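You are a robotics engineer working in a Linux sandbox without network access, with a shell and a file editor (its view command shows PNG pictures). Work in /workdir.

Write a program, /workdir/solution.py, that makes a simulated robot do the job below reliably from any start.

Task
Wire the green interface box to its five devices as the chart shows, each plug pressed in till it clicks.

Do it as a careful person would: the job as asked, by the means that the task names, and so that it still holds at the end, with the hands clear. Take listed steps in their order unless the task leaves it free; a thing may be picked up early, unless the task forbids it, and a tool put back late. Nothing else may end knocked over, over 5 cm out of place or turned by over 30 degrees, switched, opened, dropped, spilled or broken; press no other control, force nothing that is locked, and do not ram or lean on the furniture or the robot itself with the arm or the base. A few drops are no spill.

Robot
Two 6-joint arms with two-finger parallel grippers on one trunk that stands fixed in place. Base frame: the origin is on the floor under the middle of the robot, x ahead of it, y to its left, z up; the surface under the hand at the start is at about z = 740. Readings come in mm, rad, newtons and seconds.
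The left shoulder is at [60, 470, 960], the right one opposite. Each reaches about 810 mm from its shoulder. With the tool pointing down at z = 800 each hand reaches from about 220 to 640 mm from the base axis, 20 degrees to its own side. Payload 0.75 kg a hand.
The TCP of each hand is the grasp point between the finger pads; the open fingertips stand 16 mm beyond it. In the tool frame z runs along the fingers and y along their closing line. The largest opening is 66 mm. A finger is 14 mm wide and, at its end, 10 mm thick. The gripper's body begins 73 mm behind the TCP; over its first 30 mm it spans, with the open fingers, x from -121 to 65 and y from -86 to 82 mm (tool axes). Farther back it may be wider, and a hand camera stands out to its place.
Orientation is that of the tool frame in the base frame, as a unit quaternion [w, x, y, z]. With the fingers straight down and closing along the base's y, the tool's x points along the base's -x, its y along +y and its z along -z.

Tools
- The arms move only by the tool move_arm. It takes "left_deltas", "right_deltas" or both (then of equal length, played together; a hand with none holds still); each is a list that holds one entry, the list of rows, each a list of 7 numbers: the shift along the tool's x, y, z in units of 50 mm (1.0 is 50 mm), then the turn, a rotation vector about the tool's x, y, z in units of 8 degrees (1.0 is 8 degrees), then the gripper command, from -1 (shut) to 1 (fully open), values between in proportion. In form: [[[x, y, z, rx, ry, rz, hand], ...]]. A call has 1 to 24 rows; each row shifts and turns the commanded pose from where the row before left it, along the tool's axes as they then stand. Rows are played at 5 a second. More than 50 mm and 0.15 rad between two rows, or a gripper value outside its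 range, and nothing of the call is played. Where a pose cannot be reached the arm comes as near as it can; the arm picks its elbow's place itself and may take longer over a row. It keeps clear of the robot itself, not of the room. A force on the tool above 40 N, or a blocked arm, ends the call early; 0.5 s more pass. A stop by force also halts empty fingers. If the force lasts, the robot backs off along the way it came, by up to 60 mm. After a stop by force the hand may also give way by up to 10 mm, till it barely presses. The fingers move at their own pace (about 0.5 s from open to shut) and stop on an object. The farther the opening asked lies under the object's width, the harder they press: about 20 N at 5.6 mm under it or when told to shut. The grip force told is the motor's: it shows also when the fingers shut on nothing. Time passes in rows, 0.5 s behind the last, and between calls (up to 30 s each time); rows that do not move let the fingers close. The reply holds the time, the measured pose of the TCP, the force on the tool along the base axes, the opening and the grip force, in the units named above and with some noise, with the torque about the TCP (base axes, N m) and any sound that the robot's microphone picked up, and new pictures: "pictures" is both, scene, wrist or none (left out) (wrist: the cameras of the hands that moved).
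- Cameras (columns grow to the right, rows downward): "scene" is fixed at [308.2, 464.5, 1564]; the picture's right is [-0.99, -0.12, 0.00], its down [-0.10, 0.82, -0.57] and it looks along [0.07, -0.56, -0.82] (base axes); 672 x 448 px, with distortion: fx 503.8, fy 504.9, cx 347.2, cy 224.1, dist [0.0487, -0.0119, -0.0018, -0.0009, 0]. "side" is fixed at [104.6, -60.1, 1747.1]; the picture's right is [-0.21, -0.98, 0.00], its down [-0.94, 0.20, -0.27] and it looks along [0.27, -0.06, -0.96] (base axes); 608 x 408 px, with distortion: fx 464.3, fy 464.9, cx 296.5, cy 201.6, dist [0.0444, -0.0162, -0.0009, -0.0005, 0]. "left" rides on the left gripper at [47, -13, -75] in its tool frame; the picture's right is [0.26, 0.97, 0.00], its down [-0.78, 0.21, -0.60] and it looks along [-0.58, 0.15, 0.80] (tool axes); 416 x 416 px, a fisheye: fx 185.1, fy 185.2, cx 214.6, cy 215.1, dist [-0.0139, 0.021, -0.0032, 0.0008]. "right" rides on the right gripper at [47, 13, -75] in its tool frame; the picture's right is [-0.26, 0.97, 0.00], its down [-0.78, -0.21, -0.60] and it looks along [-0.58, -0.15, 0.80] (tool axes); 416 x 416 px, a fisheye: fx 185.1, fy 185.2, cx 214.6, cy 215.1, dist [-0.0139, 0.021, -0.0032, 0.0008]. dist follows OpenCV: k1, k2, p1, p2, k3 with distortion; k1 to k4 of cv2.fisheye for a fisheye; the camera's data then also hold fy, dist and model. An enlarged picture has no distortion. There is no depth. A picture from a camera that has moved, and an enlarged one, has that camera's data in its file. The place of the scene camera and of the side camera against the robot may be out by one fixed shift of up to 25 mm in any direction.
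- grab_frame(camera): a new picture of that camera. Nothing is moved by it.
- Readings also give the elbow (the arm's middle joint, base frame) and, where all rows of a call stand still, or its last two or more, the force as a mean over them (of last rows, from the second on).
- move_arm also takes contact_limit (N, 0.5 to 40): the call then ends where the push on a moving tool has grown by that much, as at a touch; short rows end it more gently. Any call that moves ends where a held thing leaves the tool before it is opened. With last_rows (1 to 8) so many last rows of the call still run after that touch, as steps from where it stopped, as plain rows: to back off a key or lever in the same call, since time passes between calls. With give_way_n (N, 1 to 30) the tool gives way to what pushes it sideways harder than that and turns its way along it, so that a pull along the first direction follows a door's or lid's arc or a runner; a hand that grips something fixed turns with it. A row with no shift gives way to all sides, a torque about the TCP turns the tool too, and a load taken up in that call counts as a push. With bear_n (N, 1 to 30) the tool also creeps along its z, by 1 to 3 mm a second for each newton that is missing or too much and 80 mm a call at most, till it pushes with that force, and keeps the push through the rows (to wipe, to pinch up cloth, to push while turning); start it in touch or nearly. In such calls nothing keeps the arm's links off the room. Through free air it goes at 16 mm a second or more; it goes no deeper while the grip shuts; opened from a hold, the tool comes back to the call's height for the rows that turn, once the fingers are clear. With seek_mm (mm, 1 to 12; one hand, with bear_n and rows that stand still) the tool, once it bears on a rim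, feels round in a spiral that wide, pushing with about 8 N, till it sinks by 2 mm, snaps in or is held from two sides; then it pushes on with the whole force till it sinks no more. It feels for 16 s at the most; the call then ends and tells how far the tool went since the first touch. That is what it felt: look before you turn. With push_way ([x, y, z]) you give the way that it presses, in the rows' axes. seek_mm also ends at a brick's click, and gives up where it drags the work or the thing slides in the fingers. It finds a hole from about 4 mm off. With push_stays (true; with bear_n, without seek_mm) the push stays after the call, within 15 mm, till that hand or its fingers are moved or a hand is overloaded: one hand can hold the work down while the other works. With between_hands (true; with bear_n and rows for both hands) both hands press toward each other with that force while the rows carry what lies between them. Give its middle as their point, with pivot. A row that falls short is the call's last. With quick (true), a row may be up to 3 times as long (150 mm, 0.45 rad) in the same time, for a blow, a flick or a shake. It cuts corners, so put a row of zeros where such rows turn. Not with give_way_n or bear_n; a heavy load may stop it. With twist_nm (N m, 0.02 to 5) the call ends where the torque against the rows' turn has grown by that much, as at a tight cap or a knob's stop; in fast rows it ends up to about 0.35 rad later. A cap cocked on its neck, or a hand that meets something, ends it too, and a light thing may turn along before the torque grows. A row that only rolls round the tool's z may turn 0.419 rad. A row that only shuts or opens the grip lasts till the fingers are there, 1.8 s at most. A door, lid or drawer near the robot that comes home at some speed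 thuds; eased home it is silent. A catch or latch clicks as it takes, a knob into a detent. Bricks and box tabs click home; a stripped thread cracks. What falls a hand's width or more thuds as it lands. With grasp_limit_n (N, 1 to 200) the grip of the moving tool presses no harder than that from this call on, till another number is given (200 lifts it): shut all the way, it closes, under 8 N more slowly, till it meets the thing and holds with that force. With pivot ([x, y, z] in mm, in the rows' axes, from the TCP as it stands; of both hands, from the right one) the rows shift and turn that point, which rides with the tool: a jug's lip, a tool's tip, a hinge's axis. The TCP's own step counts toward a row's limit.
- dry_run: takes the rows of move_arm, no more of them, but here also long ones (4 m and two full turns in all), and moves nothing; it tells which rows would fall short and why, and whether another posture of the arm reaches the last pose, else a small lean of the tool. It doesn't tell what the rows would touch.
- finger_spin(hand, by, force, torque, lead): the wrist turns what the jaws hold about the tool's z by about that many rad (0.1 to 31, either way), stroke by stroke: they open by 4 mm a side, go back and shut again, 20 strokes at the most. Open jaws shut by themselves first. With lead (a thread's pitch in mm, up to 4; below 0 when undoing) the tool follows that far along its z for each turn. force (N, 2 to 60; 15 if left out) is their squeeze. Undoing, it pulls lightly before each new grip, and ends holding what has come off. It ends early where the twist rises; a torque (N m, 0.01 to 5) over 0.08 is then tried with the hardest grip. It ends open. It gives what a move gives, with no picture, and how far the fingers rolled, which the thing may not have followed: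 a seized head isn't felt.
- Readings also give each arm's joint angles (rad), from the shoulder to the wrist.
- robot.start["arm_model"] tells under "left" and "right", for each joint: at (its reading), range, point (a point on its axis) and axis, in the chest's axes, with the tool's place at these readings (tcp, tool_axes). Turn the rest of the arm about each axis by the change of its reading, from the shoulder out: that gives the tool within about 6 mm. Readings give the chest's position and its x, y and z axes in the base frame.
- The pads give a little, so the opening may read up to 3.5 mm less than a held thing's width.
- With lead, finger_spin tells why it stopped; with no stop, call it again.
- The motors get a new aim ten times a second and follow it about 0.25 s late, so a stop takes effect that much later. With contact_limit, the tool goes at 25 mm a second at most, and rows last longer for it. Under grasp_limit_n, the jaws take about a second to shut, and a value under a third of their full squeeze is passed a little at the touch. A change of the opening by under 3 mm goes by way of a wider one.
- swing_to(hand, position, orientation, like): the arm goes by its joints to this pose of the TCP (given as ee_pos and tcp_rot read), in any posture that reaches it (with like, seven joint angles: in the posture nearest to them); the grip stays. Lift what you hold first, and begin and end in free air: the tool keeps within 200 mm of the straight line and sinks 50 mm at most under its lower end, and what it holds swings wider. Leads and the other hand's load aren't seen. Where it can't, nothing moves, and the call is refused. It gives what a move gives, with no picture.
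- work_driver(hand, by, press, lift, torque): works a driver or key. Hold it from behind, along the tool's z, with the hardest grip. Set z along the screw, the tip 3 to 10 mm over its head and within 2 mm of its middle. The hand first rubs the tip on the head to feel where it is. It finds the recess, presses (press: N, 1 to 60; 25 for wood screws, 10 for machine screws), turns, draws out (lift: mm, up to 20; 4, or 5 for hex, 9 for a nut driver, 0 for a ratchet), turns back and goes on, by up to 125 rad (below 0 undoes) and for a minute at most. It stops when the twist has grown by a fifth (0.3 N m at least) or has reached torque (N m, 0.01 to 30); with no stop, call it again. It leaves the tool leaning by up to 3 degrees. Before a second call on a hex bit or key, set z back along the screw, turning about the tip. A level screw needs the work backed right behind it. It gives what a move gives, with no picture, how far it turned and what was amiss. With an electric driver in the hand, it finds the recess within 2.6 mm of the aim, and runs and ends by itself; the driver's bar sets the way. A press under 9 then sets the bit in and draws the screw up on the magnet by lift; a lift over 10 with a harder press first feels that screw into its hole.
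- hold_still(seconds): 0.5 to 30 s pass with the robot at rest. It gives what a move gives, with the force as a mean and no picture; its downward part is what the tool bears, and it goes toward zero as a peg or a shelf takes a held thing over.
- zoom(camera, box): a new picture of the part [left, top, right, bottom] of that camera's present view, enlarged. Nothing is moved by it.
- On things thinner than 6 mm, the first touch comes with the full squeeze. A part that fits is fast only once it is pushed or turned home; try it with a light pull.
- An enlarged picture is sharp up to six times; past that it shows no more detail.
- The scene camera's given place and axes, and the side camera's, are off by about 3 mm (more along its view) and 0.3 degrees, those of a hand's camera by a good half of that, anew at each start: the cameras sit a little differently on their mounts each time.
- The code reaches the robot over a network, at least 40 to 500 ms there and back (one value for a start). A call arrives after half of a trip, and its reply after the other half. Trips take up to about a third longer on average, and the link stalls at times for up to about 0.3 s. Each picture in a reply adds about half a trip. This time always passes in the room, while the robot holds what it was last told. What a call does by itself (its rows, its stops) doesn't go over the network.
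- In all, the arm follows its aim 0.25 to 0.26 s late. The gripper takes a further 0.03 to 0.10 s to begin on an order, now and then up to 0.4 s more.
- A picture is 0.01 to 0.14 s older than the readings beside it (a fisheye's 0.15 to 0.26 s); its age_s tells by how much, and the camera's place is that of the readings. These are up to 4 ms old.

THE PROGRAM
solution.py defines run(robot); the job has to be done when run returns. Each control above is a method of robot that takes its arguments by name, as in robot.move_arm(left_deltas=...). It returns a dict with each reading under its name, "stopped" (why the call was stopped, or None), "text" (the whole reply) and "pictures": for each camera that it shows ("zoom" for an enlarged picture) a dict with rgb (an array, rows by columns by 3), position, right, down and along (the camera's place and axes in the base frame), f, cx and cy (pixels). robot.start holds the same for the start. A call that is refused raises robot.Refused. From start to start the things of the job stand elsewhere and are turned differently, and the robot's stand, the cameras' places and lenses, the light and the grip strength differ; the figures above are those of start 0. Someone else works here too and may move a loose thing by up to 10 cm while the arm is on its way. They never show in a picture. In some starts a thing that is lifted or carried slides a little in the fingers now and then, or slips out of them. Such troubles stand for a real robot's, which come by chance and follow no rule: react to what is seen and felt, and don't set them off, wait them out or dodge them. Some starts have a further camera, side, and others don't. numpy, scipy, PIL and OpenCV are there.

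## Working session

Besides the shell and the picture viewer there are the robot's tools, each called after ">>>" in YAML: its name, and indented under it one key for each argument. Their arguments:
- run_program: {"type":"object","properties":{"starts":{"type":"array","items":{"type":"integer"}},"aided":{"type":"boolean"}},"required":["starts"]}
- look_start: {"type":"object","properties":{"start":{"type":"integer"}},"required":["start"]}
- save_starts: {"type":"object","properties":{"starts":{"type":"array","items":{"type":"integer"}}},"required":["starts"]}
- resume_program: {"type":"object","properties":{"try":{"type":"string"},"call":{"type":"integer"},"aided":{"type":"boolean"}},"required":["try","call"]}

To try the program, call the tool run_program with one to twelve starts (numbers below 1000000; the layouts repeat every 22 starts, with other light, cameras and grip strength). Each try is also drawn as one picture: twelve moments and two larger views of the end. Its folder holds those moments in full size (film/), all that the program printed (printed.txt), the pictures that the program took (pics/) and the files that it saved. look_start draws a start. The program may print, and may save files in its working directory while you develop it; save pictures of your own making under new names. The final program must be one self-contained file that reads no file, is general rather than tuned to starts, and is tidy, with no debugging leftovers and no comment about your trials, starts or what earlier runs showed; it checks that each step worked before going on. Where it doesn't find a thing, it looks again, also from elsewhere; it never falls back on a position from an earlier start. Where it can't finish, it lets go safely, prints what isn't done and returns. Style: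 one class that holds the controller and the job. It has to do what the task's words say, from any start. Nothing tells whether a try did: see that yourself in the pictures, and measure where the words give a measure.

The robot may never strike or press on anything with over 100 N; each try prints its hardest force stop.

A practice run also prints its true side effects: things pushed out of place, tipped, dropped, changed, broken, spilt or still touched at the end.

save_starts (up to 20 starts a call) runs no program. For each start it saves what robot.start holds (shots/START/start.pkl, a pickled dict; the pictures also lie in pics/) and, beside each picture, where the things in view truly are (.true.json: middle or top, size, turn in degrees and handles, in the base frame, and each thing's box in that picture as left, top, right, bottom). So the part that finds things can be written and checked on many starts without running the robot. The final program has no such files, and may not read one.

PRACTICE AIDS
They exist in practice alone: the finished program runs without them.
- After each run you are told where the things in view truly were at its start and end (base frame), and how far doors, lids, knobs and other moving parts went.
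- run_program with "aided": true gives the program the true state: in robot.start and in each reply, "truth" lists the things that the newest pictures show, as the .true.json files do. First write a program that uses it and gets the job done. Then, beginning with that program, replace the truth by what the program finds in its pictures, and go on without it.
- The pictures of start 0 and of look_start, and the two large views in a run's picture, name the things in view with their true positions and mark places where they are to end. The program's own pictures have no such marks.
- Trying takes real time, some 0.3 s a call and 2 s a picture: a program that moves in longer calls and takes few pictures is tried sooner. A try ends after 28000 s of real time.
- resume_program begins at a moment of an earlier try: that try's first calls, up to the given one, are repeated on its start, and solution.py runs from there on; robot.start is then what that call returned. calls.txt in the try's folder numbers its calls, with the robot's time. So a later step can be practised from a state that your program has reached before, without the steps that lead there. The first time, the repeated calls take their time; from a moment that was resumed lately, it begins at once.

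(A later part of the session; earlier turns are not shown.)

```bash
cd /workdir && sed -n 820,1220p solution.py
```

```text
                return stages[-1]
        return q

    def route(self, hand, end):
        """The corners of a plug's way to a posture: well in front of the sockets, tilting in its lead's plane."""
        start = self.command(hand)
        first, last = self.backed_off(hand, start), self.backed_off(hand, end)
        halfway = (first + last) / 2
        lying, upright = sorted((forward(hand, q) for q in (first, last)), key=lambda tool: tool[2, 2])
        turn = (yaw_of(upright) - yaw_of(lying) + np.pi) % (2 * np.pi) - np.pi
        shares = (0.2, 0.45, 0.7) if upright[2, 2] - lying[2, 2] > 0.2 else ()
        turns = [facing(yaw_of(lying) + share * turn, 32 * DEG) for share in shares] + [forward(hand, halfway)[:3, :3]]
        x, y, z = (lying + upright)[:3, 3] / 2
        ways = [(9, halfway)]
        for (rank, axes), back in product(enumerate(turns), (160, 200, 240)):
            (via,), room, bend = self.reach(hand, [pose(axes, [min(x, self.row_x() - back), y, max(z, BENCH + 150)])])
            if room > 0.1 and bend > 0.3 and abs(via - halfway).max() < 1.7:
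                ways.append((0.4 * rank + back / 400 + self.snag(hand, [first, via, last]), via))
        return np.array([start, first, min(ways, key=cost_of)[1], last, end])

    def carry(self, ends):
        """Take the held plugs to their postures, in step if there are two."""
        routes = {hand: self.route(hand, end) for hand, end in ends.items()}
        rows_per_rad = np.maximum(LEVER / 30, 1 / 0.135)
        counts = np.max([abs(np.diff(route, axis=0)) @ rows_per_rad for route in routes.values()], 0).astype(int)
        self.play({hand: np.vstack([np.linspace(a, b, count + 2)[1:] for a, b, count in zip(route, route[1:], counts)])
                   for hand, route in routes.items()})
        for hand, (*_, last, end) in routes.items():
            if abs(self.joints(hand) - end).max() > 0.15:
                self.aim.update({hand: self.read_pose(hand) for hand in ends})
                raise RuntimeError(f'the {hand} arm has fallen short')
            self.note_lag(hand, last, np.sign(end - last) * (abs(end - last) > 0.04))

    def steer(self, goal, pace=15.0, touching=False):
        """Bring the tool to a pose, leading each joint by what its friction swallows."""
        hand, q, here = self.hand, self.joints(self.hand), self.tool()
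        step, lag = posture_near(hand, goal, q) - q, self.command(hand) - q
        reverses = np.sign(step) != self.way[hand]
        want = np.sign(step) * (abs(step) * LEVER > np.where(reverses, 0.6, 0.15))
        needed = self.lag[hand] + reverses * want * DEAD_BAND
        lead = lag + 0.85 * want * np.maximum(want * (needed - lag), 0)
        turn, shift = rotation_vector(here[:3, :3].T @ goal[:3, :3]), goal[:3, 3] - here[:3, 3]
        count = int(max(norm(shift) / pace, norm(turn) / 0.08)) + 1
        path = [q]
        for share in np.arange(1, count + 1) / count:
            stage = pose(here[:3, :3] @ rotation(turn * share), here[:3, 3] + share * shift)
            path.append(posture_near(hand, stage, path[-1]))
        self.play({hand: path[1:] + lead})
        if not touching:
            self.note_lag(hand, q, want)

    def shift(self, shift, pace, touching=False):
        self.steer(shifted(self.tool(), shift), pace, touching)

    def sink(self, goal, way, start):
        """From `start` short of a pose, go along `way` till something is touched. Gives how far short that is."""
        def short():
            return (goal - self.tool())[:3, 3] @ way

        def push():
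            return (forward(self.hand, self.command(self.hand)) - self.tool())[:3, 3] @ way

        self.steer(shifted(goal, -start * way), pace=4, touching=True)
        free = push()
        for _ in range(12):
            before = short()
            self.steer(shifted(goal, (2.5 - before) * way), pace=3, touching=True)
            borne = self.state[f'{self.hand}_contact_force'][2] > TOUCH_FORCE
            if short() < -3 or (borne and push() > free + 2.5 and before - short() < 1.2):
                break
        self.relax()
        return short()

    def exert(self, force):
        """Add a force to what the working hand presses with."""
        hand = self.hand
        self.play({hand: [self.command(hand) + jacobian(hand, self.joints(hand)).T @ force / STIFFNESS]})

    def relax(self):
        """Take back whatever the arm presses with."""
        hand = self.hand
        self.play({hand: [self.joints(hand) + self.lag[hand] - 0.5 * self.way[hand] * DEAD_BAND]})

    def view_posture(self, hand, eye, ahead):
        """The posture with the camera at `eye` and the bench `ahead` of it clear of the fingers."""
        axes = facing(0, np.arctan2(eye[2] - BENCH - 30, ahead) + 3 * DEG) @ about_z(15 * DEG * SIDE[hand])
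        return postures(hand, pose(axes, eye - axes @ self.mount[hand][:3, 3]))[0]

    # ------------------------------------------------------------ looking about

    def stand_over(self, x, y, ahead):
        self.use('left' if y > 0 else 'right')
        self.swing(self.hand, self.view_posture(self.hand, [x, y, 1035], ahead))

    def look(self, x, y, ahead):
        self.stand_over(x, y, ahead)
        return self.take('grab_frame')

    @staticmethod
    def sockets_in(picture):
        return find_sockets(picture, np.array([530, picture['position'][1], BENCH + 55]), (120, 330))

    @staticmethod
    def plugs_in(picture, colours, sockets=None):
        centre = np.array([370, picture['position'][1], BENCH + BODY_RADIUS])
        return find_plugs(picture, colours, centre, (210, 300), sockets=sockets)

    def calibrate(self, pictures):
        """Find the joints' zero errors that make all pictures agree on where things lie."""
        marks = []
        for picture in pictures:
            marks.append({name: point for name, (_, point) in self.sockets_in(picture).items()})
            for colour, plugs in self.plugs_in(picture, list(TINT)).items():
                marks[-1].update({(colour, direction[1] > 0): tip - GRIP_AT * direction
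                                  for score, tip, direction in plugs[::-1] if score > 0.55})

        def cameras(x):
            zero = dict(zip(SIDE, x.reshape(2, 6) * ZERO_ERROR))
            return [forward(p['hand'], p['joints'] + zero[p['hand']]) @ self.mount[p['hand']] for p in pictures]

        def misfit(x):
            spots = {}
            for picture, camera, seen in zip(pictures, cameras(x), marks):
                change = camera @ inv(camera_pose(picture))
                for name, point in seen.items():
                    spots.setdefault(name, []).append(onto_level(camera[:3, 3], place(change, point), point[2])[:2])
            misses = [x]
            for name, group in spots.items():
                weight = (1.2 if name in PORTS else 2.4) / np.sqrt(len(group))
                for a, b in combinations(group, 2):
                    misses.append(weight * np.sqrt(2 * np.log1p(norm(a - b) ** 2 / 150)) * unit(a - b))
            return np.concatenate(misses)

        x = least_squares(misfit, np.zeros(12)).x
        self.zero = dict(zip(SIDE, x.reshape(2, 6) * ZERO_ERROR))
        return [taken_from(picture, camera) for picture, camera in zip(pictures, cameras(x))]

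    def survey(self, nudge):
        """Look over the bench with both hands, from places `nudge` off the usual, and note sockets and plugs."""
        self.zero, self.sockets, self.loose = {hand: np.zeros(6) for hand in SIDE}, {}, {}
        views = ((350, 60, 190), (370, 270, 170), (310, 290, 40), (300, 110, 60))
        pictures = self.calibrate([self.look(x + nudge, (y + nudge) * side, ahead)
                                   for side in (1, -1) for x, y, ahead in views])
        for picture in pictures:
            self.note_plugs(picture, list(TINT))
        self.front = min([plug[1][0] for plugs in self.loose.values() for plug in plugs] + [330])
        merits, more = {}, [(400, 380), (330, 170), (330, -170), (400, -400), (410, -80)]
        while pictures or (more and len(self.sockets) < len(SOCKET_HEIGHT)):
            picture = pictures.pop() if pictures else self.look(*more.pop(), 150)
            found = self.sockets_in(picture)
            for name, (score, point) in found.items():
                middle = found['port 3'][1] if name in PORTS else point
                merit = (0.5 if name in PORTS else min(score, 0.5)) - norm(middle - picture['position']) / 1000
                if merit > merits.get(name, -9):
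                    merits[name], self.sockets[name] = merit, point
        if missing := [name for name in SOCKET_HEIGHT if name not in self.sockets]:
            raise RuntimeError(f'no socket is found for {", ".join(missing)}')

    def study_chart(self):
        middle = self.sockets['port 3']
        for (back, ahead), aside in product(((200, 750), (130, 500), (260, 1200)), (-40, 110, -190)):
            picture = self.look(middle[0] - back, middle[1] + aside, ahead)
            rows = read_chart(picture, middle + [190, 0, 80])
            if rows:
                self.leads = {colour: (port, device) for port, (colour, device) in zip(PORTS, rows)}
                self.setbacks = dict.fromkeys(self.leads, 0)
                return
        raise RuntimeError('the chart cannot be read')

    def free_ends(self, colour):
        return [name for name in self.leads[colour] if name not in self.plugged]

    def row_x(self):
        return np.median([point[0] for point in self.sockets.values()])

    def note_plugs(self, picture, colours, keen=False):
        """Update the loose plugs from a picture of the bench. keen: take faint ones too, and those against the box."""
        eye, least = picture['position'], 0.3 if keen else 0.45
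        for colour, plugs in self.plugs_in(picture, colours, self.sockets if keen else None).items():
            seated = [self.sockets[name] + 25 * UP for name in self.plugged if self.plugged[name] == colour]
            doubted = [tip for other, tip in self.phantoms if other == colour]
            fresh = []
            for score, tip, direction in plugs:
                sight = tip - 30 * direction - eye
                if score > least and all(angle_between(sight, point - eye) > 5 * DEG for point in seated):
                    doubt = norm(tip - eye) / 2000 + any(norm(tip - other) < 25 for other in doubted)
                    fresh.append((score - doubt, tip, direction))
            merged = []
            for plug in sorted(fresh + self.loose.get(colour, []), key=lambda plug: -plug[0]):
                if all(norm(plug[1] - other[1]) > 80 for other in merged):
                    merged.append(plug)
            self.loose[colour] = merged[:2 - len(seated)]

    def search(self, colours):
        """Look over the bench for the loose plugs, from more places if need be, and trace the leads between them."""
        def missing():
            return [colour for colour, plugs in self.loose.items()
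                    if sum(score > 0 for score, _, _ in plugs) < len(self.free_ends(colour))]

        self.loose, pictures = {colour: [] for colour in colours}, []
        stations = np.clip(self.sockets['port 3'][1] + [290, -230, 120, -60, 450, -390], -450, 450)
        for y in stations:
            if len(pictures) < 2 or missing():
                pictures.append(self.look(self.row_x() - 235, y, 40))
                self.note_plugs(pictures[-1], colours)
        if sought := missing():
            for y in stations:
                pictures.append(self.look(self.row_x() - 160, y, 70))
                self.note_plugs(pictures[-1], sought, keen=True)
        self.courses = {}
        for colour, plugs in self.loose.items():
            if len(plugs) == 2:
                ends = [tip - 28 * direction for _, tip, direction in plugs]
                self.courses[colour] = trace_lead(pictures, colour, *ends, 160)[0]

    def outline_of(self, colour):
        """Points along a lead and its plugs, as far as they are known to lie on the bench."""
        plugs = [tip - np.outer(np.arange(0, TAIL_END, 2), direction) for _, tip, direction in self.loose[colour]]
        return np.vstack([self.courses.get(colour, np.zeros((0, 3))), *plugs])

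    def hidden_length(self, colour):
        """How much of a lead lies under others, from a close look at each place where it meets one."""
        course = self.courses[colour]
        others = np.vstack([self.outline_of(other) for other in self.loose if other != colour] + [np.zeros((1, 3))])
        gaps, hidden = gaps_to(course, others), 0
        while gaps.min() < 7:
            middle = gaps.argmin()
            first, last = max(middle - 35, 0), min(middle + 35, len(course) - 1)
            self.stand_over(max(course[middle, 0] - 50, 290), course[middle, 1], 50)
            _, shown = trace_lead([self.zoom(course[middle], 75)], colour, course[first], course[last], 30)
            hidden += 1.5 * ramp(shown[5:-5], 0.6, 0.2).sum()
            gaps[max(middle - 28, 0):middle + 28] = 99
        return hidden

    def crowding(self, colour, point):
        """How much other leads are in the way of fingers that take a plug at a point."""
        others = [self.outline_of(other) for other in self.loose if other != colour and self.loose[other]]
        return sum(ramp(gaps_to(point[None], outline)[0], 35, 20) for outline in others)

    # ------------------------------------------------------------ planning

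    def clearance(self, tool):
        """The least gap between the gripper's body and the bench or the things on it."""
        posts = []
        for name, point in self.sockets.items():
            posts.append((point[0] - 11, point[1], 44, point[2]) if name in PORTS else (*point[:2], 28, point[2]))
            if name == 'warning lamp':
                posts.append((point[0] + 40, point[1], 22, point[2] + 50))
            if name in self.plugged:
                posts.append((*point[:2], 8, point[2] + 90))
        posts, points = np.array(posts), place(tool, HAND_OUTLINE)
        beside = norm(points[:, None, :2] - posts[:, :2], axis=2) - posts[:, 2]
        return min(np.maximum(beside, points[:, None, 2] - posts[:, 3]).min(), points[:, 2].min() - BENCH)

    @staticmethod
    def grasp_pose(tip, direction, tilt, lean=0.0, skew=0.0):
        """The fingers astride a lying plug, slanted toward its tip, their ends level with its underside.

        lean tips the hand to one side; skew turns it against the plug, which swings round and slides
        forward a little as the fingers shut.
        """
        yaw = np.arctan2(direction[1], direction[0]) + skew
        axes = rotation(lean * heading(yaw)) @ facing(yaw + np.pi, np.pi / 2 + tilt)
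        return pose(axes, tip - (GRIP_AT - 9 * skew ** 2) * direction - PAD_REACH * axes[:, 2])

    @staticmethod
    def drag_for(direction, lean):
        """The shift by which fingers that lean away from a wall draw a plug off it; none for other grasps."""
        return 35 * np.sign(lean) * (abs(lean) >= WALL_LEAN * DEG) * np.cross(direction, UP)

    def grasps(self, hand, tip, direction, tilts):
        """Ways to take a plug that have not failed there, best first: (cost, style, posture above it)."""
        out, missed = [], [style for where, who, style in self.misses if who == hand and norm(where - tip) < 25]
        styles = product(tilts, (0, 8, -8), (0, 17, -17, 34, -34, 50, -50))
        if gap_to_box(tip - GRIP_AT * direction, self.sockets) < 28:
            styles = product([tilt for tilt in tilts if abs(tilt) < 10], (WALL_LEAN, -WALL_LEAN), [0])
        for angles in styles:
            tilt, lean, skew = style = tuple(np.array(angles) * DEG)
            tool = self.grasp_pose(tip, direction, *style)
            stages, room, bend = self.reach(hand, (tool, shifted(tool, 40 * UP), shifted(tool, -110 * tool[:3, 2])))
            gap = self.clearance(shifted(tool, self.drag_for(direction, lean) / 2))
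            failures = sum(abs(tilt - other[0]) < 7 * DEG for other in missed)
            if room > 0.03 and bend > 0.12 and gap > 4 and failures < 3:
                cost = (4 * abs(lean) + 3 * abs(tilt - 27 * DEG) + 2 * abs(skew) + 2 * skew ** 2 + 2 * ramp(gap, 20, 0)
                        + ramp(room, 0.2, 0) + ramp(bend, 0.4, 0.1) + 2 * missed.count(style))
                out.append((cost, style, stages[-1]))
        return sorted(out, key=cost_of)

    @staticmethod
    def over_socket(point, normal, yaw, held, height):
        """The tool's pose with the held plug's tip `height` over a socket and its axis in line."""
        tip, axis = held
        axes = facing(yaw, tilt_of(held))
        axes = align(axes @ axis, -normal) @ axes
        return pose(axes, point + height * normal - axes @ tip)

    def approaches(self, hand, name, held, margin):
        """Ways to come at a socket that leave room for the other hand, best first: (cost, yaw, posture before it).

        margin: 1 while the hold is only expected, 0 once it is measured.
        """
        out, point = [], self.sockets[name]
        for yaw in np.arange(-40, 25, 8 if margin else 4) * DEG * SIDE[hand]:
            tool = self.over_socket(point, UP, yaw, held, -NOSE_END)
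            stages, room, bend = self.reach(hand, (tool, shifted(tool, 45 * UP), shifted(tool, -70 * tool[:3, 2]),
                                                   shifted(tool, 62 * UP - 28 * heading(yaw))))
            gap = self.clearance(tool)
            if room > 0.04 + 0.06 * margin and bend > 0.15 + 0.05 * margin and gap > 4 * margin - 4:
                cost = (2 * yaw ** 2 + 2.4 * ramp(gap, 20, -4) + 1.2 * ramp(room, 0.4, 0.04) + 2 * ramp(bend, 0.55, 0.2)
                        + 2 * sum(name == tried and abs(yaw - other) < 10 * DEG for tried, other in self.tried))
                out.append((cost, yaw, stages[-1]))
        return sorted(out, key=cost_of)

    @staticmethod
    def carry_cost(hand, start, end):
        """A long turn twists the lead."""
        path = [forward(hand, q)[:3, :3] for q in np.linspace(start, end, 5)]
        return 0.8 * sum(norm(rotation_vector(a.T @ b)) for a, b in zip(path, path[1:])) + 0.1 * abs(end - start).sum()

    def plan(self, hands, tip, direction, name):
        """The best way to take a plug straight to a socket: (cost, hand, grasp). No way costs 15."""
        options = [(15, None, None)]
        for hand in hands:
            approaches = self.approaches(hand, name, usual_hold(27 * DEG), margin=1)[:4]
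            for grasp in self.grasps(hand, tip, direction, TILTS_TO_PLUG)[:3] if approaches else ():
                options += [(grasp[0] + approach[0] + self.carry_cost(hand, grasp[-1], approach[-1]), hand, grasp)
                            for approach in approaches]
        return min(options, key=cost_of)

    def plan_move(self, hands, plug, spots):
        """The best way to take a plug only to lay it at one of some spots: (cost, hand, grasp)."""
        options = [(99, None, None)]
        for hand, tilt in product(hands, TILTS_TO_MOVE):
            for grasp in self.grasps(hand, *plug[1:], [tilt])[:1]:
                onward = self.resting_place(hand, grasp[-1], usual_hold(tilt * DEG), spots)[0]
                options.append((grasp[0] + onward, hand, grasp))
        return min(options, key=cost_of)

    def plan_both(self, colour, helped=False):
        """A plug for each hand, the harder one first, if that can be done: [(hand, plug, grasp, socket name)].

        helped: a hand that cannot reach its socket is to keep its end from straying while the other one plugs in.
        """
        plugs = sorted(self.loose[colour], key=lambda plug: -plug[1][1])
        names = sorted(self.free_ends(colour), key=lambda name: -self.sockets[name][1])
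        tasks, extents = [], []
        for hand, plug, name, other in zip(SIDE, plugs, names, names[::-1]):
            grasp = self.plan([hand], *plug[1:], name)[2]
            if helped and not grasp and len(plugs) == 2:
                grasp, name = self.plan_move([hand], plug, self.resting_spots(colour, hand, other))[2], None
            if grasp:
                tasks.append((hand, plug, grasp, name))
                extents.append(place(self.grasp_pose(*plug[1:], *grasp[1]), HAND_OUTLINE)[:, 1])
        if len(tasks) < 2 or not any(name for *_, name in tasks) or extents[0].min() - extents[1].max() < 50:
            return []
        return sorted(tasks, key=lambda task: -task[2][0])

    def plan_stretch(self, colour):
        """A move of one end that lays a lead out so that each hand can take its plug."""
        options = [(25, None)]
        for plug, other in permutations(self.loose[colour], 2):
            cost, hand, grasp = self.plan_move(SIDE, plug, self.stretching_spots(colour, other))
            options.append((cost, (hand, plug, grasp, None)))
        return [task for _, task in [min(options, key=cost_of)] if task]

    def choose_end(self, colour):
        """Which of a lead's plugs goes into which socket next, so that the other one is drawn along, not pushed."""
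        options, ends, plugs = [], self.free_ends(colour), self.loose[colour]
        for plug, name in product(plugs, ends):
            total = self.plan(SIDE, *plug[1:], name)[0] + norm(plug[1] - self.sockets[name]) / 150
            for other, last in zip([p for p in plugs if p is not plug], [n for n in ends if n != name]):
                away = flat(other[1] - self.sockets[name])
                drawn, pushed = max(norm(away) - 440, 0), max(440 - norm(away), 0)
                tip, direction = other[1] + (pushed - drawn) * unit(away), unit(unit(away) + 0.3 * other[2])
                total += (0.5 * self.plan(SIDE, tip, direction, last)[0] + norm(other[1] - self.sockets[last]) / 150
                          + drawn / 100 + pushed / 20)
            options.append((total, plug, name))
        return min(options, key=cost_of)[1:]

    def plan_one(self, colour):
        """One plug for one hand. With no socket named, it is only to be laid at a better place."""
        plug, name = self.choose_end(colour)
        _, hand, grasp = self.plan(SIDE, *plug[1:], name)
        if not hand:
            (_, hand, grasp), name = self.plan_move(SIDE, plug, self.resting_spots(colour, None)), None
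        if not hand:
            raise RuntimeError(f'no hand can take the {colour} plug')
        return [(hand, plug, grasp, name)]

    def spots_round(self, colour, anchor, distances):
        """Places on the bench at some distances from a point: (cost, distance, tip, direction) of a plug there."""
        for distance, direction in product(distances, map(heading, np.arange(0, 360, 4) * DEG)):
            spot = flat(anchor) + distance * direction + (BENCH + BODY_RADIUS) * UP
            if max(self.front, 260) < spot[0] < self.row_x() - 130 and abs(spot[1]) < 450:
                yield 3 * self.crowding(colour, spot), distance, spot + GRIP_AT * direction, direction

    def stretching_spots(self, colour, other):
        """Places for a plug, by how easy both ends are to take after the move: (cost, tip, direction)."""
        def ease(hand, tip, direction):
            grasps = self.grasps(hand, tip, direction, TILTS_TO_PLUG)
            return (grasps[0][0] if grasps else 25) + 2 * (1 - direction[1] * SIDE[hand])
```

```bash
cd /workdir && sed -n 1220,1602p solution.py
```

```text
            return (grasps[0][0] if grasps else 25) + 2 * (1 - direction[1] * SIDE[hand])

        spots, (_, other_tip, other_direction) = [], other
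        for cost, distance, tip, direction in self.spots_round(colour, other_tip, LEAD_SPAN + np.arange(-50, 130, 25)):
            drawn = max(distance - LEAD_SPAN, 0)
            ends = (tip, direction), (other_tip + drawn * direction, unit(other_direction - drawn / 40 * direction))
            cost += abs(distance - LEAD_SPAN) / 50
            spots.append((cost + sum(map(ease, SIDE, *zip(*sorted(ends, key=lambda end: -end[0][1])))), tip, direction))
        return spots

    def resting_spots(self, colour, hand, bound=None):
        """Places for a hand's plug, by how well the work goes on from there: (cost, tip, direction).

        bound: the socket to which the other hand is about to take the other end.
        """
        free = [name for name in self.free_ends(colour) if name != bound]
        anchors = [self.sockets[name] for name in self.leads[colour] if name not in free]
        anchors += [self.read_pose(other)[:3, 3] for other in self.holds if other != hand]
        if not anchors and hand and self.loose[colour]:
            return self.stretching_spots(colour, self.loose[colour][0])
        anchor = anchors[0] if anchors else self.sockets[free[0]]
        spots = self.spots_round(colour, anchor, ARCH_SPAN - np.arange(0, 130, 40))
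        return [(cost + (ARCH_SPAN - distance) / 10 + min(self.plan(SIDE, tip, direction, name)[0] for name in free),
                 tip, direction) for cost, distance, tip, direction in spots]

    def resting_place(self, hand, start, held, spots):
        """The best of some spots for a hand to lay its plug at: (cost, posture above it, pose)."""
        options = [(99, None, None)]
        for cost, tip, direction in spots:
            axes = self.grasp_pose(tip, direction, np.clip(tilt_of(held), -0.55, 0.55))[:3, :3]
            tool = pose(axes, tip - axes @ held[0])
            stages, room, bend = self.reach(hand, (tool, shifted(tool, -70 * axes[:, 2]), shifted(tool, 40 * UP)))
            if room > 0.03 and bend > 0.12 and self.clearance(tool) > 4:
                cost += norm(tip - forward(hand, start)[:3, 3]) / 200 + ramp(room, 0.2, 0)
                options.append((cost + self.carry_cost(hand, start, stages[-1]), stages[-1], tool))
        return min(options, key=cost_of)

    # ------------------------------------------------------------ taking a plug and laying it down

    def measure_lying(self, colour, tip, direction, spread):
        tip, direction, quality = fit_plug(self.zoom(tip - 24 * direction, 40), colour, tip, direction, spread)
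        if quality < 0.25:
            raise RuntimeError(f'the {colour} plug is not seen clearly')
        return tip, direction

    def pick(self, hand, colour, plug, grasp):
        (_, tip, direction), (_, style, above) = plug, grasp
        self.use(hand)
        self.misses.append((tip, hand, style))
        self.swing(hand, above)
        self.phantoms.append((colour, tip))
        near = find_plugs(self.take('grab_frame'), [colour], tip - GRIP_AT * direction, (80, 80), 1.2, self.sockets)
        near = [other for score, *other in near[colour]
                if score > 0.25 and norm(other[0] - tip) < 40 and other[1] @ direction > 0.9]
        if not near:
            raise RuntimeError(f'the {colour} plug is no longer where it was seen')
        tip, direction = self.measure_lying(colour, *near[0], (2.5, 10, 5, 4))
        self.phantoms.pop()
        self.misses.pop()
        tilts = TILTS_TO_PLUG if style[0] > 20 * DEG else [style[0] / DEG]
        grasps = self.grasps(hand, tip, direction, tilts) or self.grasps(hand, tip, direction, TILTS_TO_MOVE)
        self.misses.append((tip, hand, grasps[0][1] if grasps else style))
        if not grasps:
            raise RuntimeError(f'the {hand} hand cannot take the {colour} plug')
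        if grasps[0][1] != style:
            _, style, above = grasps[0]
            self.swing(hand, above)
        drag = self.drag_for(direction, style[1])
        self.opening[hand] = 20 if drag.any() else 24 + 0.6 * abs(style[2]) / DEG
        for back in (55, 20):
            goal = self.grasp_pose(tip, direction, *style)
            self.steer(shifted(goal, -back * goal[:3, 2]))
            tip, direction = self.measure_lying(colour, tip, direction, (2, 4, 3, 2))
        goal = self.grasp_pose(tip, direction, *style)
        short = self.sink(goal, goal[:3, 2], 12)
        if short > 12.5:
            raise RuntimeError(f'something bars the way to the {colour} plug')
        if style[2]:
            self.fingers(21)
            self.sink(goal, goal[:3, 2], short - 1)
        tool, turned = self.tool(), about_z(style[2]) @ direction
        if drag.any():
            self.shift(drag, pace=4, touching=True)
        self.fingers(0)
        if not 12 < self.state[f'{hand}_gripper_width'] < 16:
            raise RuntimeError(f'the fingers do not have the {colour} plug by its body')
        self.holds[hand] = (place(inv(tool), tip + GRIP_AT * (turned - direction)) * [1, 0, 1],
                            unit(tool[:3, :3].T @ turned * [1, 0, 1]))
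        self.shift(40 * UP, pace=10)
        self.inspect(colour)
        self.misses.pop()

    def inspect(self, colour):
        middle = place(self.tool(), self.held[0] - 20 * self.held[1])
        self.measure_held(self.zoom(middle, 34), colour, (2.5, 3, 5, 2))

    def measure_held(self, picture, colour, spread, visible=None):
        """Measure the plug in the fingers, searching wider if it has slid."""
        if not self.gripping():
            raise RuntimeError(f'the {colour} plug is not in the fingers')
        tool, fits = forward(self.hand, picture['joints']), []
        for trial in (spread, (5, 4, 10, 2.5)):
            fits.append(fit_plug(picture, colour, *self.held_plug(tool), trial, visible))
            if fits[-1][2] > 0.45:
                break
        tip, axis, quality = max(fits, key=lambda fit: fit[2])
        if quality < 0.25:
            raise RuntimeError(f'the {colour} plug is not seen in the fingers')
        self.holds[self.hand] = place(inv(tool), tip), tool[:3, :3].T @ axis

    def lay_down(self, colour):
        """Lay the held plug on the bench: straight down if it is level and just above it, else at a good place."""
        tool = self.tool()
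        tip, direction = self.held_plug(tool)
        if tip[2] < BENCH + 70 and direction[2] > -0.5:
            tool = shifted(tool, (BENCH + BODY_RADIUS - (tip - GRIP_AT * direction)[2]) * UP)
        else:
            spots = self.resting_spots(colour, self.hand)
            _, above, tool = self.resting_place(self.hand, self.joints(self.hand), self.held, spots)
            if above is None:
                raise RuntimeError(f'there is no place to lay the {colour} plug')
            self.carry({self.hand: above})
        self.steer(shifted(tool, 25 * UP))
        self.sink(shifted(tool, -3 * UP), -UP, 15)
        self.loose[colour].append((0, *self.held_plug(tool)))
        self.let_go()

    def let_go(self):
        """Open the working hand, draw it back and park it, from farther off if it finds no way."""
        self.holds.pop(self.hand, None)
        self.fingers(max(self.opening[self.hand], 27))
        back = -self.tool()[:3, 2]
        if self.tool()[2, 3] < BENCH + 170:
            self.shift(30 * back, pace=8)
            self.shift(80 * back + 30 * UP, pace=20)
        try:
            self.park(self.hand)
        except RuntimeError:
            self.shift(70 * back + 50 * UP, pace=20)
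            self.park(self.hand)

    # ------------------------------------------------------------ plugging it in

    def check_hold(self, hand):
        tip, axis = held = self.holds[hand]
        if not (14 * DEG < tilt_of(held) < 50 * DEG and 23 < (tip - PAD_REACH * UP) @ axis < 45):
            raise RuntimeError(f'the plug sits badly in the {hand} hand')

    def bring(self, colour, targets):
        """Carry each hand's plug to just in front of its socket, or over a resting place if it has none.

        Gives the headings of the hands that stand at sockets.
        """
        yaws, ends = {}, {}
        for hand, name in targets.items():
            if name:
                self.check_hold(hand)
                ways = [(cost + self.carry_cost(hand, self.joints(hand), end), yaw, end)
                        for cost, yaw, end in self.approaches(hand, name, self.holds[hand], margin=0)]
                _, yaws[hand], ends[hand] = min(ways + [(99, 0, None)], key=cost_of)
                self.tried.append((name, yaws[hand]))
            else:
                spots = self.resting_spots(colour, hand, bound=next(filter(None, targets.values()), None))
                _, ends[hand], _ = self.resting_place(hand, self.joints(hand), self.holds[hand], spots)
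            if ends[hand] is None:
                raise RuntimeError(f'the {hand} hand cannot take the {colour} plug on as it holds it')
        self.carry(ends)
        return yaws

    def locate(self, name):
        """The socket's place and axis as the working hand sees them."""
        row = {other: self.sockets[other] for other in (PORTS if name in PORTS else [name])}
        for shift in ((0, 0, 0), (-10, 15, 25), (0, -30, 15)):
            if any(shift):
                self.shift(np.array(shift), pace=10)
            for spot in find_socket_again(self.take('grab_frame'), name, row, self.plugged):
                point, normal, quality = fit_ring(self.zoom(spot, 28), spot, UP, (3, 10, 1.5, 1.5))
                if quality > 0.36:
                    return point, normal
        raise RuntimeError(f'{name} is not seen clearly')

    def gauge(self, colour, point, normal, slack=1.0):
        """Measure plug and socket in one picture. Gives the socket's place and axis."""
        top, bottom = place(self.tool(), self.held[0] - 45 * self.held[1]), point - 10 * normal
        picture = self.zoom((top + bottom) / 2, 0.5 * norm(top - bottom) + 2)
        self.measure_held(picture, colour, (1.5, 1.5, 2.5, 1), lambda points: (points - point) @ normal > 0.5)
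        tip, axis = self.held_plug(forward(self.hand, picture['joints']))
        found, turned, quality = fit_ring(picture, point, normal, (slack, 1.5 * slack, 1.0, 1.0),
                                          lambda points: ~behind_plug(points, picture['position'], tip, axis))
        return (found, unit(turned + normal)) if quality > 0.25 else (point, normal)

    def tip_offset(self, point, normal, back=0.0):
        """The held plug, `back` from its tip, against the socket: (offset from its axis, height)."""
        offset = place(self.tool(), self.held[0] - back * self.held[1]) - point
        bias = np.sum(self.bias[self.hand], 0) / (len(self.bias[self.hand]) + 0.3)
        return across(offset, normal) - bias, offset @ normal

    def insert(self, hand, colour, name, yaw):
        """Plug in what a hand holds, and let go. A plug that is home is never pulled at."""
        self.use(hand)
        self.latched = False
        try:
            self.guide(colour, name, yaw)
        except RuntimeError:
            if not self.latched:
                raise
        self.plugged[name] = colour
        del self.holds[hand]
        self.relax()
        self.let_go()

    def guide(self, colour, name, yaw):
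        """Lead the plug into its socket by sight. If it lands on the rim, try a little to either side."""
        point, normal = self.locate(name)
        self.steer(self.over_socket(point, normal, yaw, self.held, 27))
        point, normal = self.gauge(colour, point, normal, 2.5)
        for ahead in (0, 1.2, -1.2, 0, 2.2, -2.2):
            self.check_hold(self.hand)
            self.steer(self.over_socket(point, normal, yaw, self.held, 12), pace=8)
            point, normal = self.lower(colour, *self.gauge(colour, point, normal, 1.5), ahead * heading(yaw))
            self.press(colour, point, normal, ahead * heading(yaw))
            if self.latched:
                return
            self.relax()
            self.shift((16 - self.tip_offset(point, normal)[1]) * normal, pace=6)
            point, normal = self.gauge(colour, point, normal, 1.5)
        raise RuntimeError(f'the {colour} plug does not go into {name}')

    def lower(self, colour, point, normal, trial):
        """Bring the nose down to the mouth of the hole, centring it step by step."""
        for step in range(6):
            offset, height = self.tip_offset(point, normal)
            miss = norm(offset - trial)
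            if height < 1.8 or (height < 6 and miss < 0.7 + 0.15 * step):
                break
            self.shift(trial - offset - max(0.6 * (height - 3), 0.7) * normal, pace=3)
            point, normal = self.gauge(colour, point, normal)
        offset, height = self.tip_offset(point, normal)
        self.shift(trial - offset - (height + 2) * normal, pace=2, touching=True)
        return point, normal

    def press(self, colour, point, normal, trial):
        """Press along the socket's axis, a few newtons at a time, till the plug clicks or is seen to miss.

        Should the click go unheard, the plug counts as home if the full push has taken its whole nose in.
        """
        travel = jacobian(self.hand, self.joints(self.hand))
        compliance = travel @ (travel / STIFFNESS).T
        for step in range(14):
            offset, _ = self.tip_offset(point, normal, min(11 * step, GRIP_AT))
            self.exert(-2.2 * normal - 0.7 * np.linalg.solve(compliance, offset - trial))
            if step in (2, 4, 13) or self.latched:
                point, normal = self.gauge(colour, point, normal)
                offset, height = self.tip_offset(point, normal)
                if self.latched:
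                    seeming = across(place(self.tool(), self.held[0]) - point, normal)
                    self.bias[self.hand] += [0.8 * seeming] if norm(seeming) < 4.5 else []
                    return
                if height < -1.2:
                    trial = offset
                elif step == 4 or height > 0.2:
                    return
        self.latched = height < -HOME_DEPTH

    # ------------------------------------------------------------ the job

    def connect(self, colour):
        """Take a lead's free plugs, both at once where that can be done, and put them into their sockets."""
        if not self.loose[colour]:
            raise RuntimeError(f'no {colour} plug is in sight')
        patient = self.setbacks[colour] < 6
        tasks = self.plan_both(colour, helped=patient) or patient and self.plan_stretch(colour) or self.plan_one(colour)
        for hand, plug, grasp, _ in tasks:
            self.pick(hand, colour, plug, grasp)
            self.loose[colour] = [other for other in self.loose[colour] if other is not plug]
        targets = {hand: name for hand, _, _, name in tasks}
        self.setbacks[colour] += not any(targets.values())
        for hand, yaw in self.bring(colour, targets).items():
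            try:
                self.insert(hand, colour, targets[hand], yaw)
            except RuntimeError:
                self.setbacks[colour] += 1
                self.withdraw()

    def withdraw(self):
        """Get the working hand away from a socket."""
        self.relax()
        if self.hand in self.holds and self.gripping():
            self.shift(max(BENCH + 140 - self.tool()[2, 3], 0) * UP, pace=10)
        else:
            self.let_go()

    def free_hands(self, colour=None):
        """Lay down what the hands still hold of a lead, and park them."""
        for hand in sorted(set(SIDE) - self.parked, key=lambda hand: hand in self.holds):
            self.hand = hand
            for attempt in range(3):
                with suppress(RuntimeError):
                    self.relax()
                    if hand in self.holds and self.gripping() and attempt < 2:
                        self.lay_down(colour)
                    else:
                        self.let_go()
                    break

    def next_lead(self, colours):
        """A lead that is half plugged, else one that lies on top, near the sockets. One that gives trouble waits."""
        self.search(colours)
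        ranks = {}
        for colour, plugs in self.loose.items():
            free = len(self.free_ends(colour))
            ranks[colour] = 0.3 * self.setbacks[colour] + 2 * (free - len(plugs)) + free
            for _, tip, direction in plugs:
                crowded = min(self.crowding(colour, tip - GRIP_AT * direction), 1)
                ranks[colour] += (0.4 * crowded - tip[0] / 1000) / len(plugs)
            if colour in self.courses:
                ranks[colour] += 1.8 * ramp(self.hidden_length(colour), 0.5, 3) + 0.6 * (not self.plan_both(colour))
        return min(ranks, key=ranks.get)

    def stands_in(self, name):
        """Whether a socket's plug is seen standing in it from where the working hand is."""
        point = self.sockets[name]
        *_, quality = fit_plug(self.zoom(point + 15 * UP, 45), self.plugged[name], point - 10 * UP, -UP,
                               (6, 8, 1.5, 1.5), lambda points: points[:, 2] > point[2] + 0.5)
        return quality > 0.35

    def check_plugs(self):
        """Look at every plug that was put in, and forget those that are no longer there."""
        for names in (['gas valve', 'wire sensor', 'flow switch'], PORTS, ['crash sensor', 'warning lamp']):
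            middle = np.mean([self.sockets[name] for name in names], 0)
            unseen = [name for name in names if name in self.plugged]
            for back, aside in ((190, 0), (150, 70), (150, -70)):
                if unseen:
                    self.stand_over(middle[0] - back, middle[1] + aside, back + 140)
                    unseen = [name for name in unseen if not self.stands_in(name)]
            for name in unseen:
                del self.plugged[name]

    def prepare(self):
        """Find the sockets and read the chart, starting afresh from other places if that fails."""
        for nudge in (0, 25, -15):
            try:
                self.survey(nudge)
                self.study_chart()
                return
            except RuntimeError as trouble:
                print(f'Looking again: {trouble}')
        raise RuntimeError('the sockets or the chart cannot be made out')

    def unfinished(self):
        return [colour for colour in self.leads if self.free_ends(colour) and self.setbacks[colour] < 10]

    def wire(self):
        for _ in range(3):
            while colours := self.unfinished():
                colour = colours[0]
                try:
                    colour = self.next_lead(colours)
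                    self.connect(colour)
                except RuntimeError:
                    self.setbacks[colour] += 1
                self.free_hands(colour)
            self.check_plugs()
            if not self.unfinished():
                return

    def work(self):
        """Do the job, leave the hands clear, and tell what is not done."""
        try:
            self.prepare()
            self.wire()
        except RuntimeError as trouble:
            print(f'Giving up: {trouble}')
        self.free_hands()
        if not self.leads:
            print('Not done: no lead is plugged in')
        for colour in self.leads:
            for name in self.free_ends(colour):
                print(f'Not done: the {colour} lead is not plugged into {name}')


def run(robot):
    Wiring(robot).work()
```

```bash
cd /workdir && cat > dev/lint.py <<'EOF'
import ast, sys, builtins, symtable
src = open('/workdir/solution.py').read()
tree = ast.parse(src)
defined = {}
for n in tree.body:
    if isinstance(n, (ast.FunctionDef, ast.ClassDef)): defined[n.name] = n.lineno
    elif isinstance(n, ast.Assign):
        for t in n.targets:
            for x in ast.walk(t):
                if isinstance(x, ast.Name): defined[x.id] = n.lineno
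    elif isinstance(n, (ast.Import, ast.ImportFrom)):
        for a in n.names: defined[(a.asname or a.name).split('.')[0]] = n.lineno
loads = {x.id for x in ast.walk(tree) if isinstance(x, ast.Name) and isinstance(x.ctx, ast.Load)}
print('unused globals', [d for d in defined if d not in loads])
def walk(t):
    for s in t.get_symbols():
        if t.get_type() != 'module' and s.is_global() and s.get_name() not in defined and not hasattr(builtins, s.get_name()):
            print('undefined', t.get_name(), s.get_name())
    for c in t.get_children(): walk(c)
walk(symtable.symtable(src, 's', 'exec'))
attrs = {x.attr for x in ast.walk(tree) if isinstance(x, ast.Attribute) and isinstance(x.ctx, ast.Load)}
for c in tree.body:
    if isinstance(c, ast.ClassDef):
        print(c.name, 'unused methods', [m.name for m in c.body if isinstance(m, ast.FunctionDef) and m.name not in attrs])
        meths = {m.name for m in c.body if isinstance(m, ast.FunctionDef)}
        stored = {x.attr for x in ast.walk(c) if isinstance(x, ast.Attribute) and isinstance(x.ctx, ast.Store)}
        used = {x.attr for x in ast.walk(c) if isinstance(x, ast.Attribute) and isinstance(x.value, ast.Name) and x.value.id == 'self'}
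        print(' unknown self attrs', used - meths - stored)
for f in ast.walk(tree):
    if isinstance(f, ast.FunctionDef):
        st = {x.id for x in ast.walk(f) if isinstance(x, ast.Name) and isinstance(x.ctx, ast.Store)}
        ld = {x.id for x in ast.walk(f) if isinstance(x, ast.Name) and isinstance(x.ctx, ast.Load)}
        args = {a.arg for a in f.args.args} - {'self'}
        u = [v for v in (st | args) - ld if v != '_']
        if u: print('unused in', f.name, u)
EOF
python3 dev/lint.py
```

```text
unused globals ['run']
Wiring unused methods ['__init__']
 unknown self attrs set()
```

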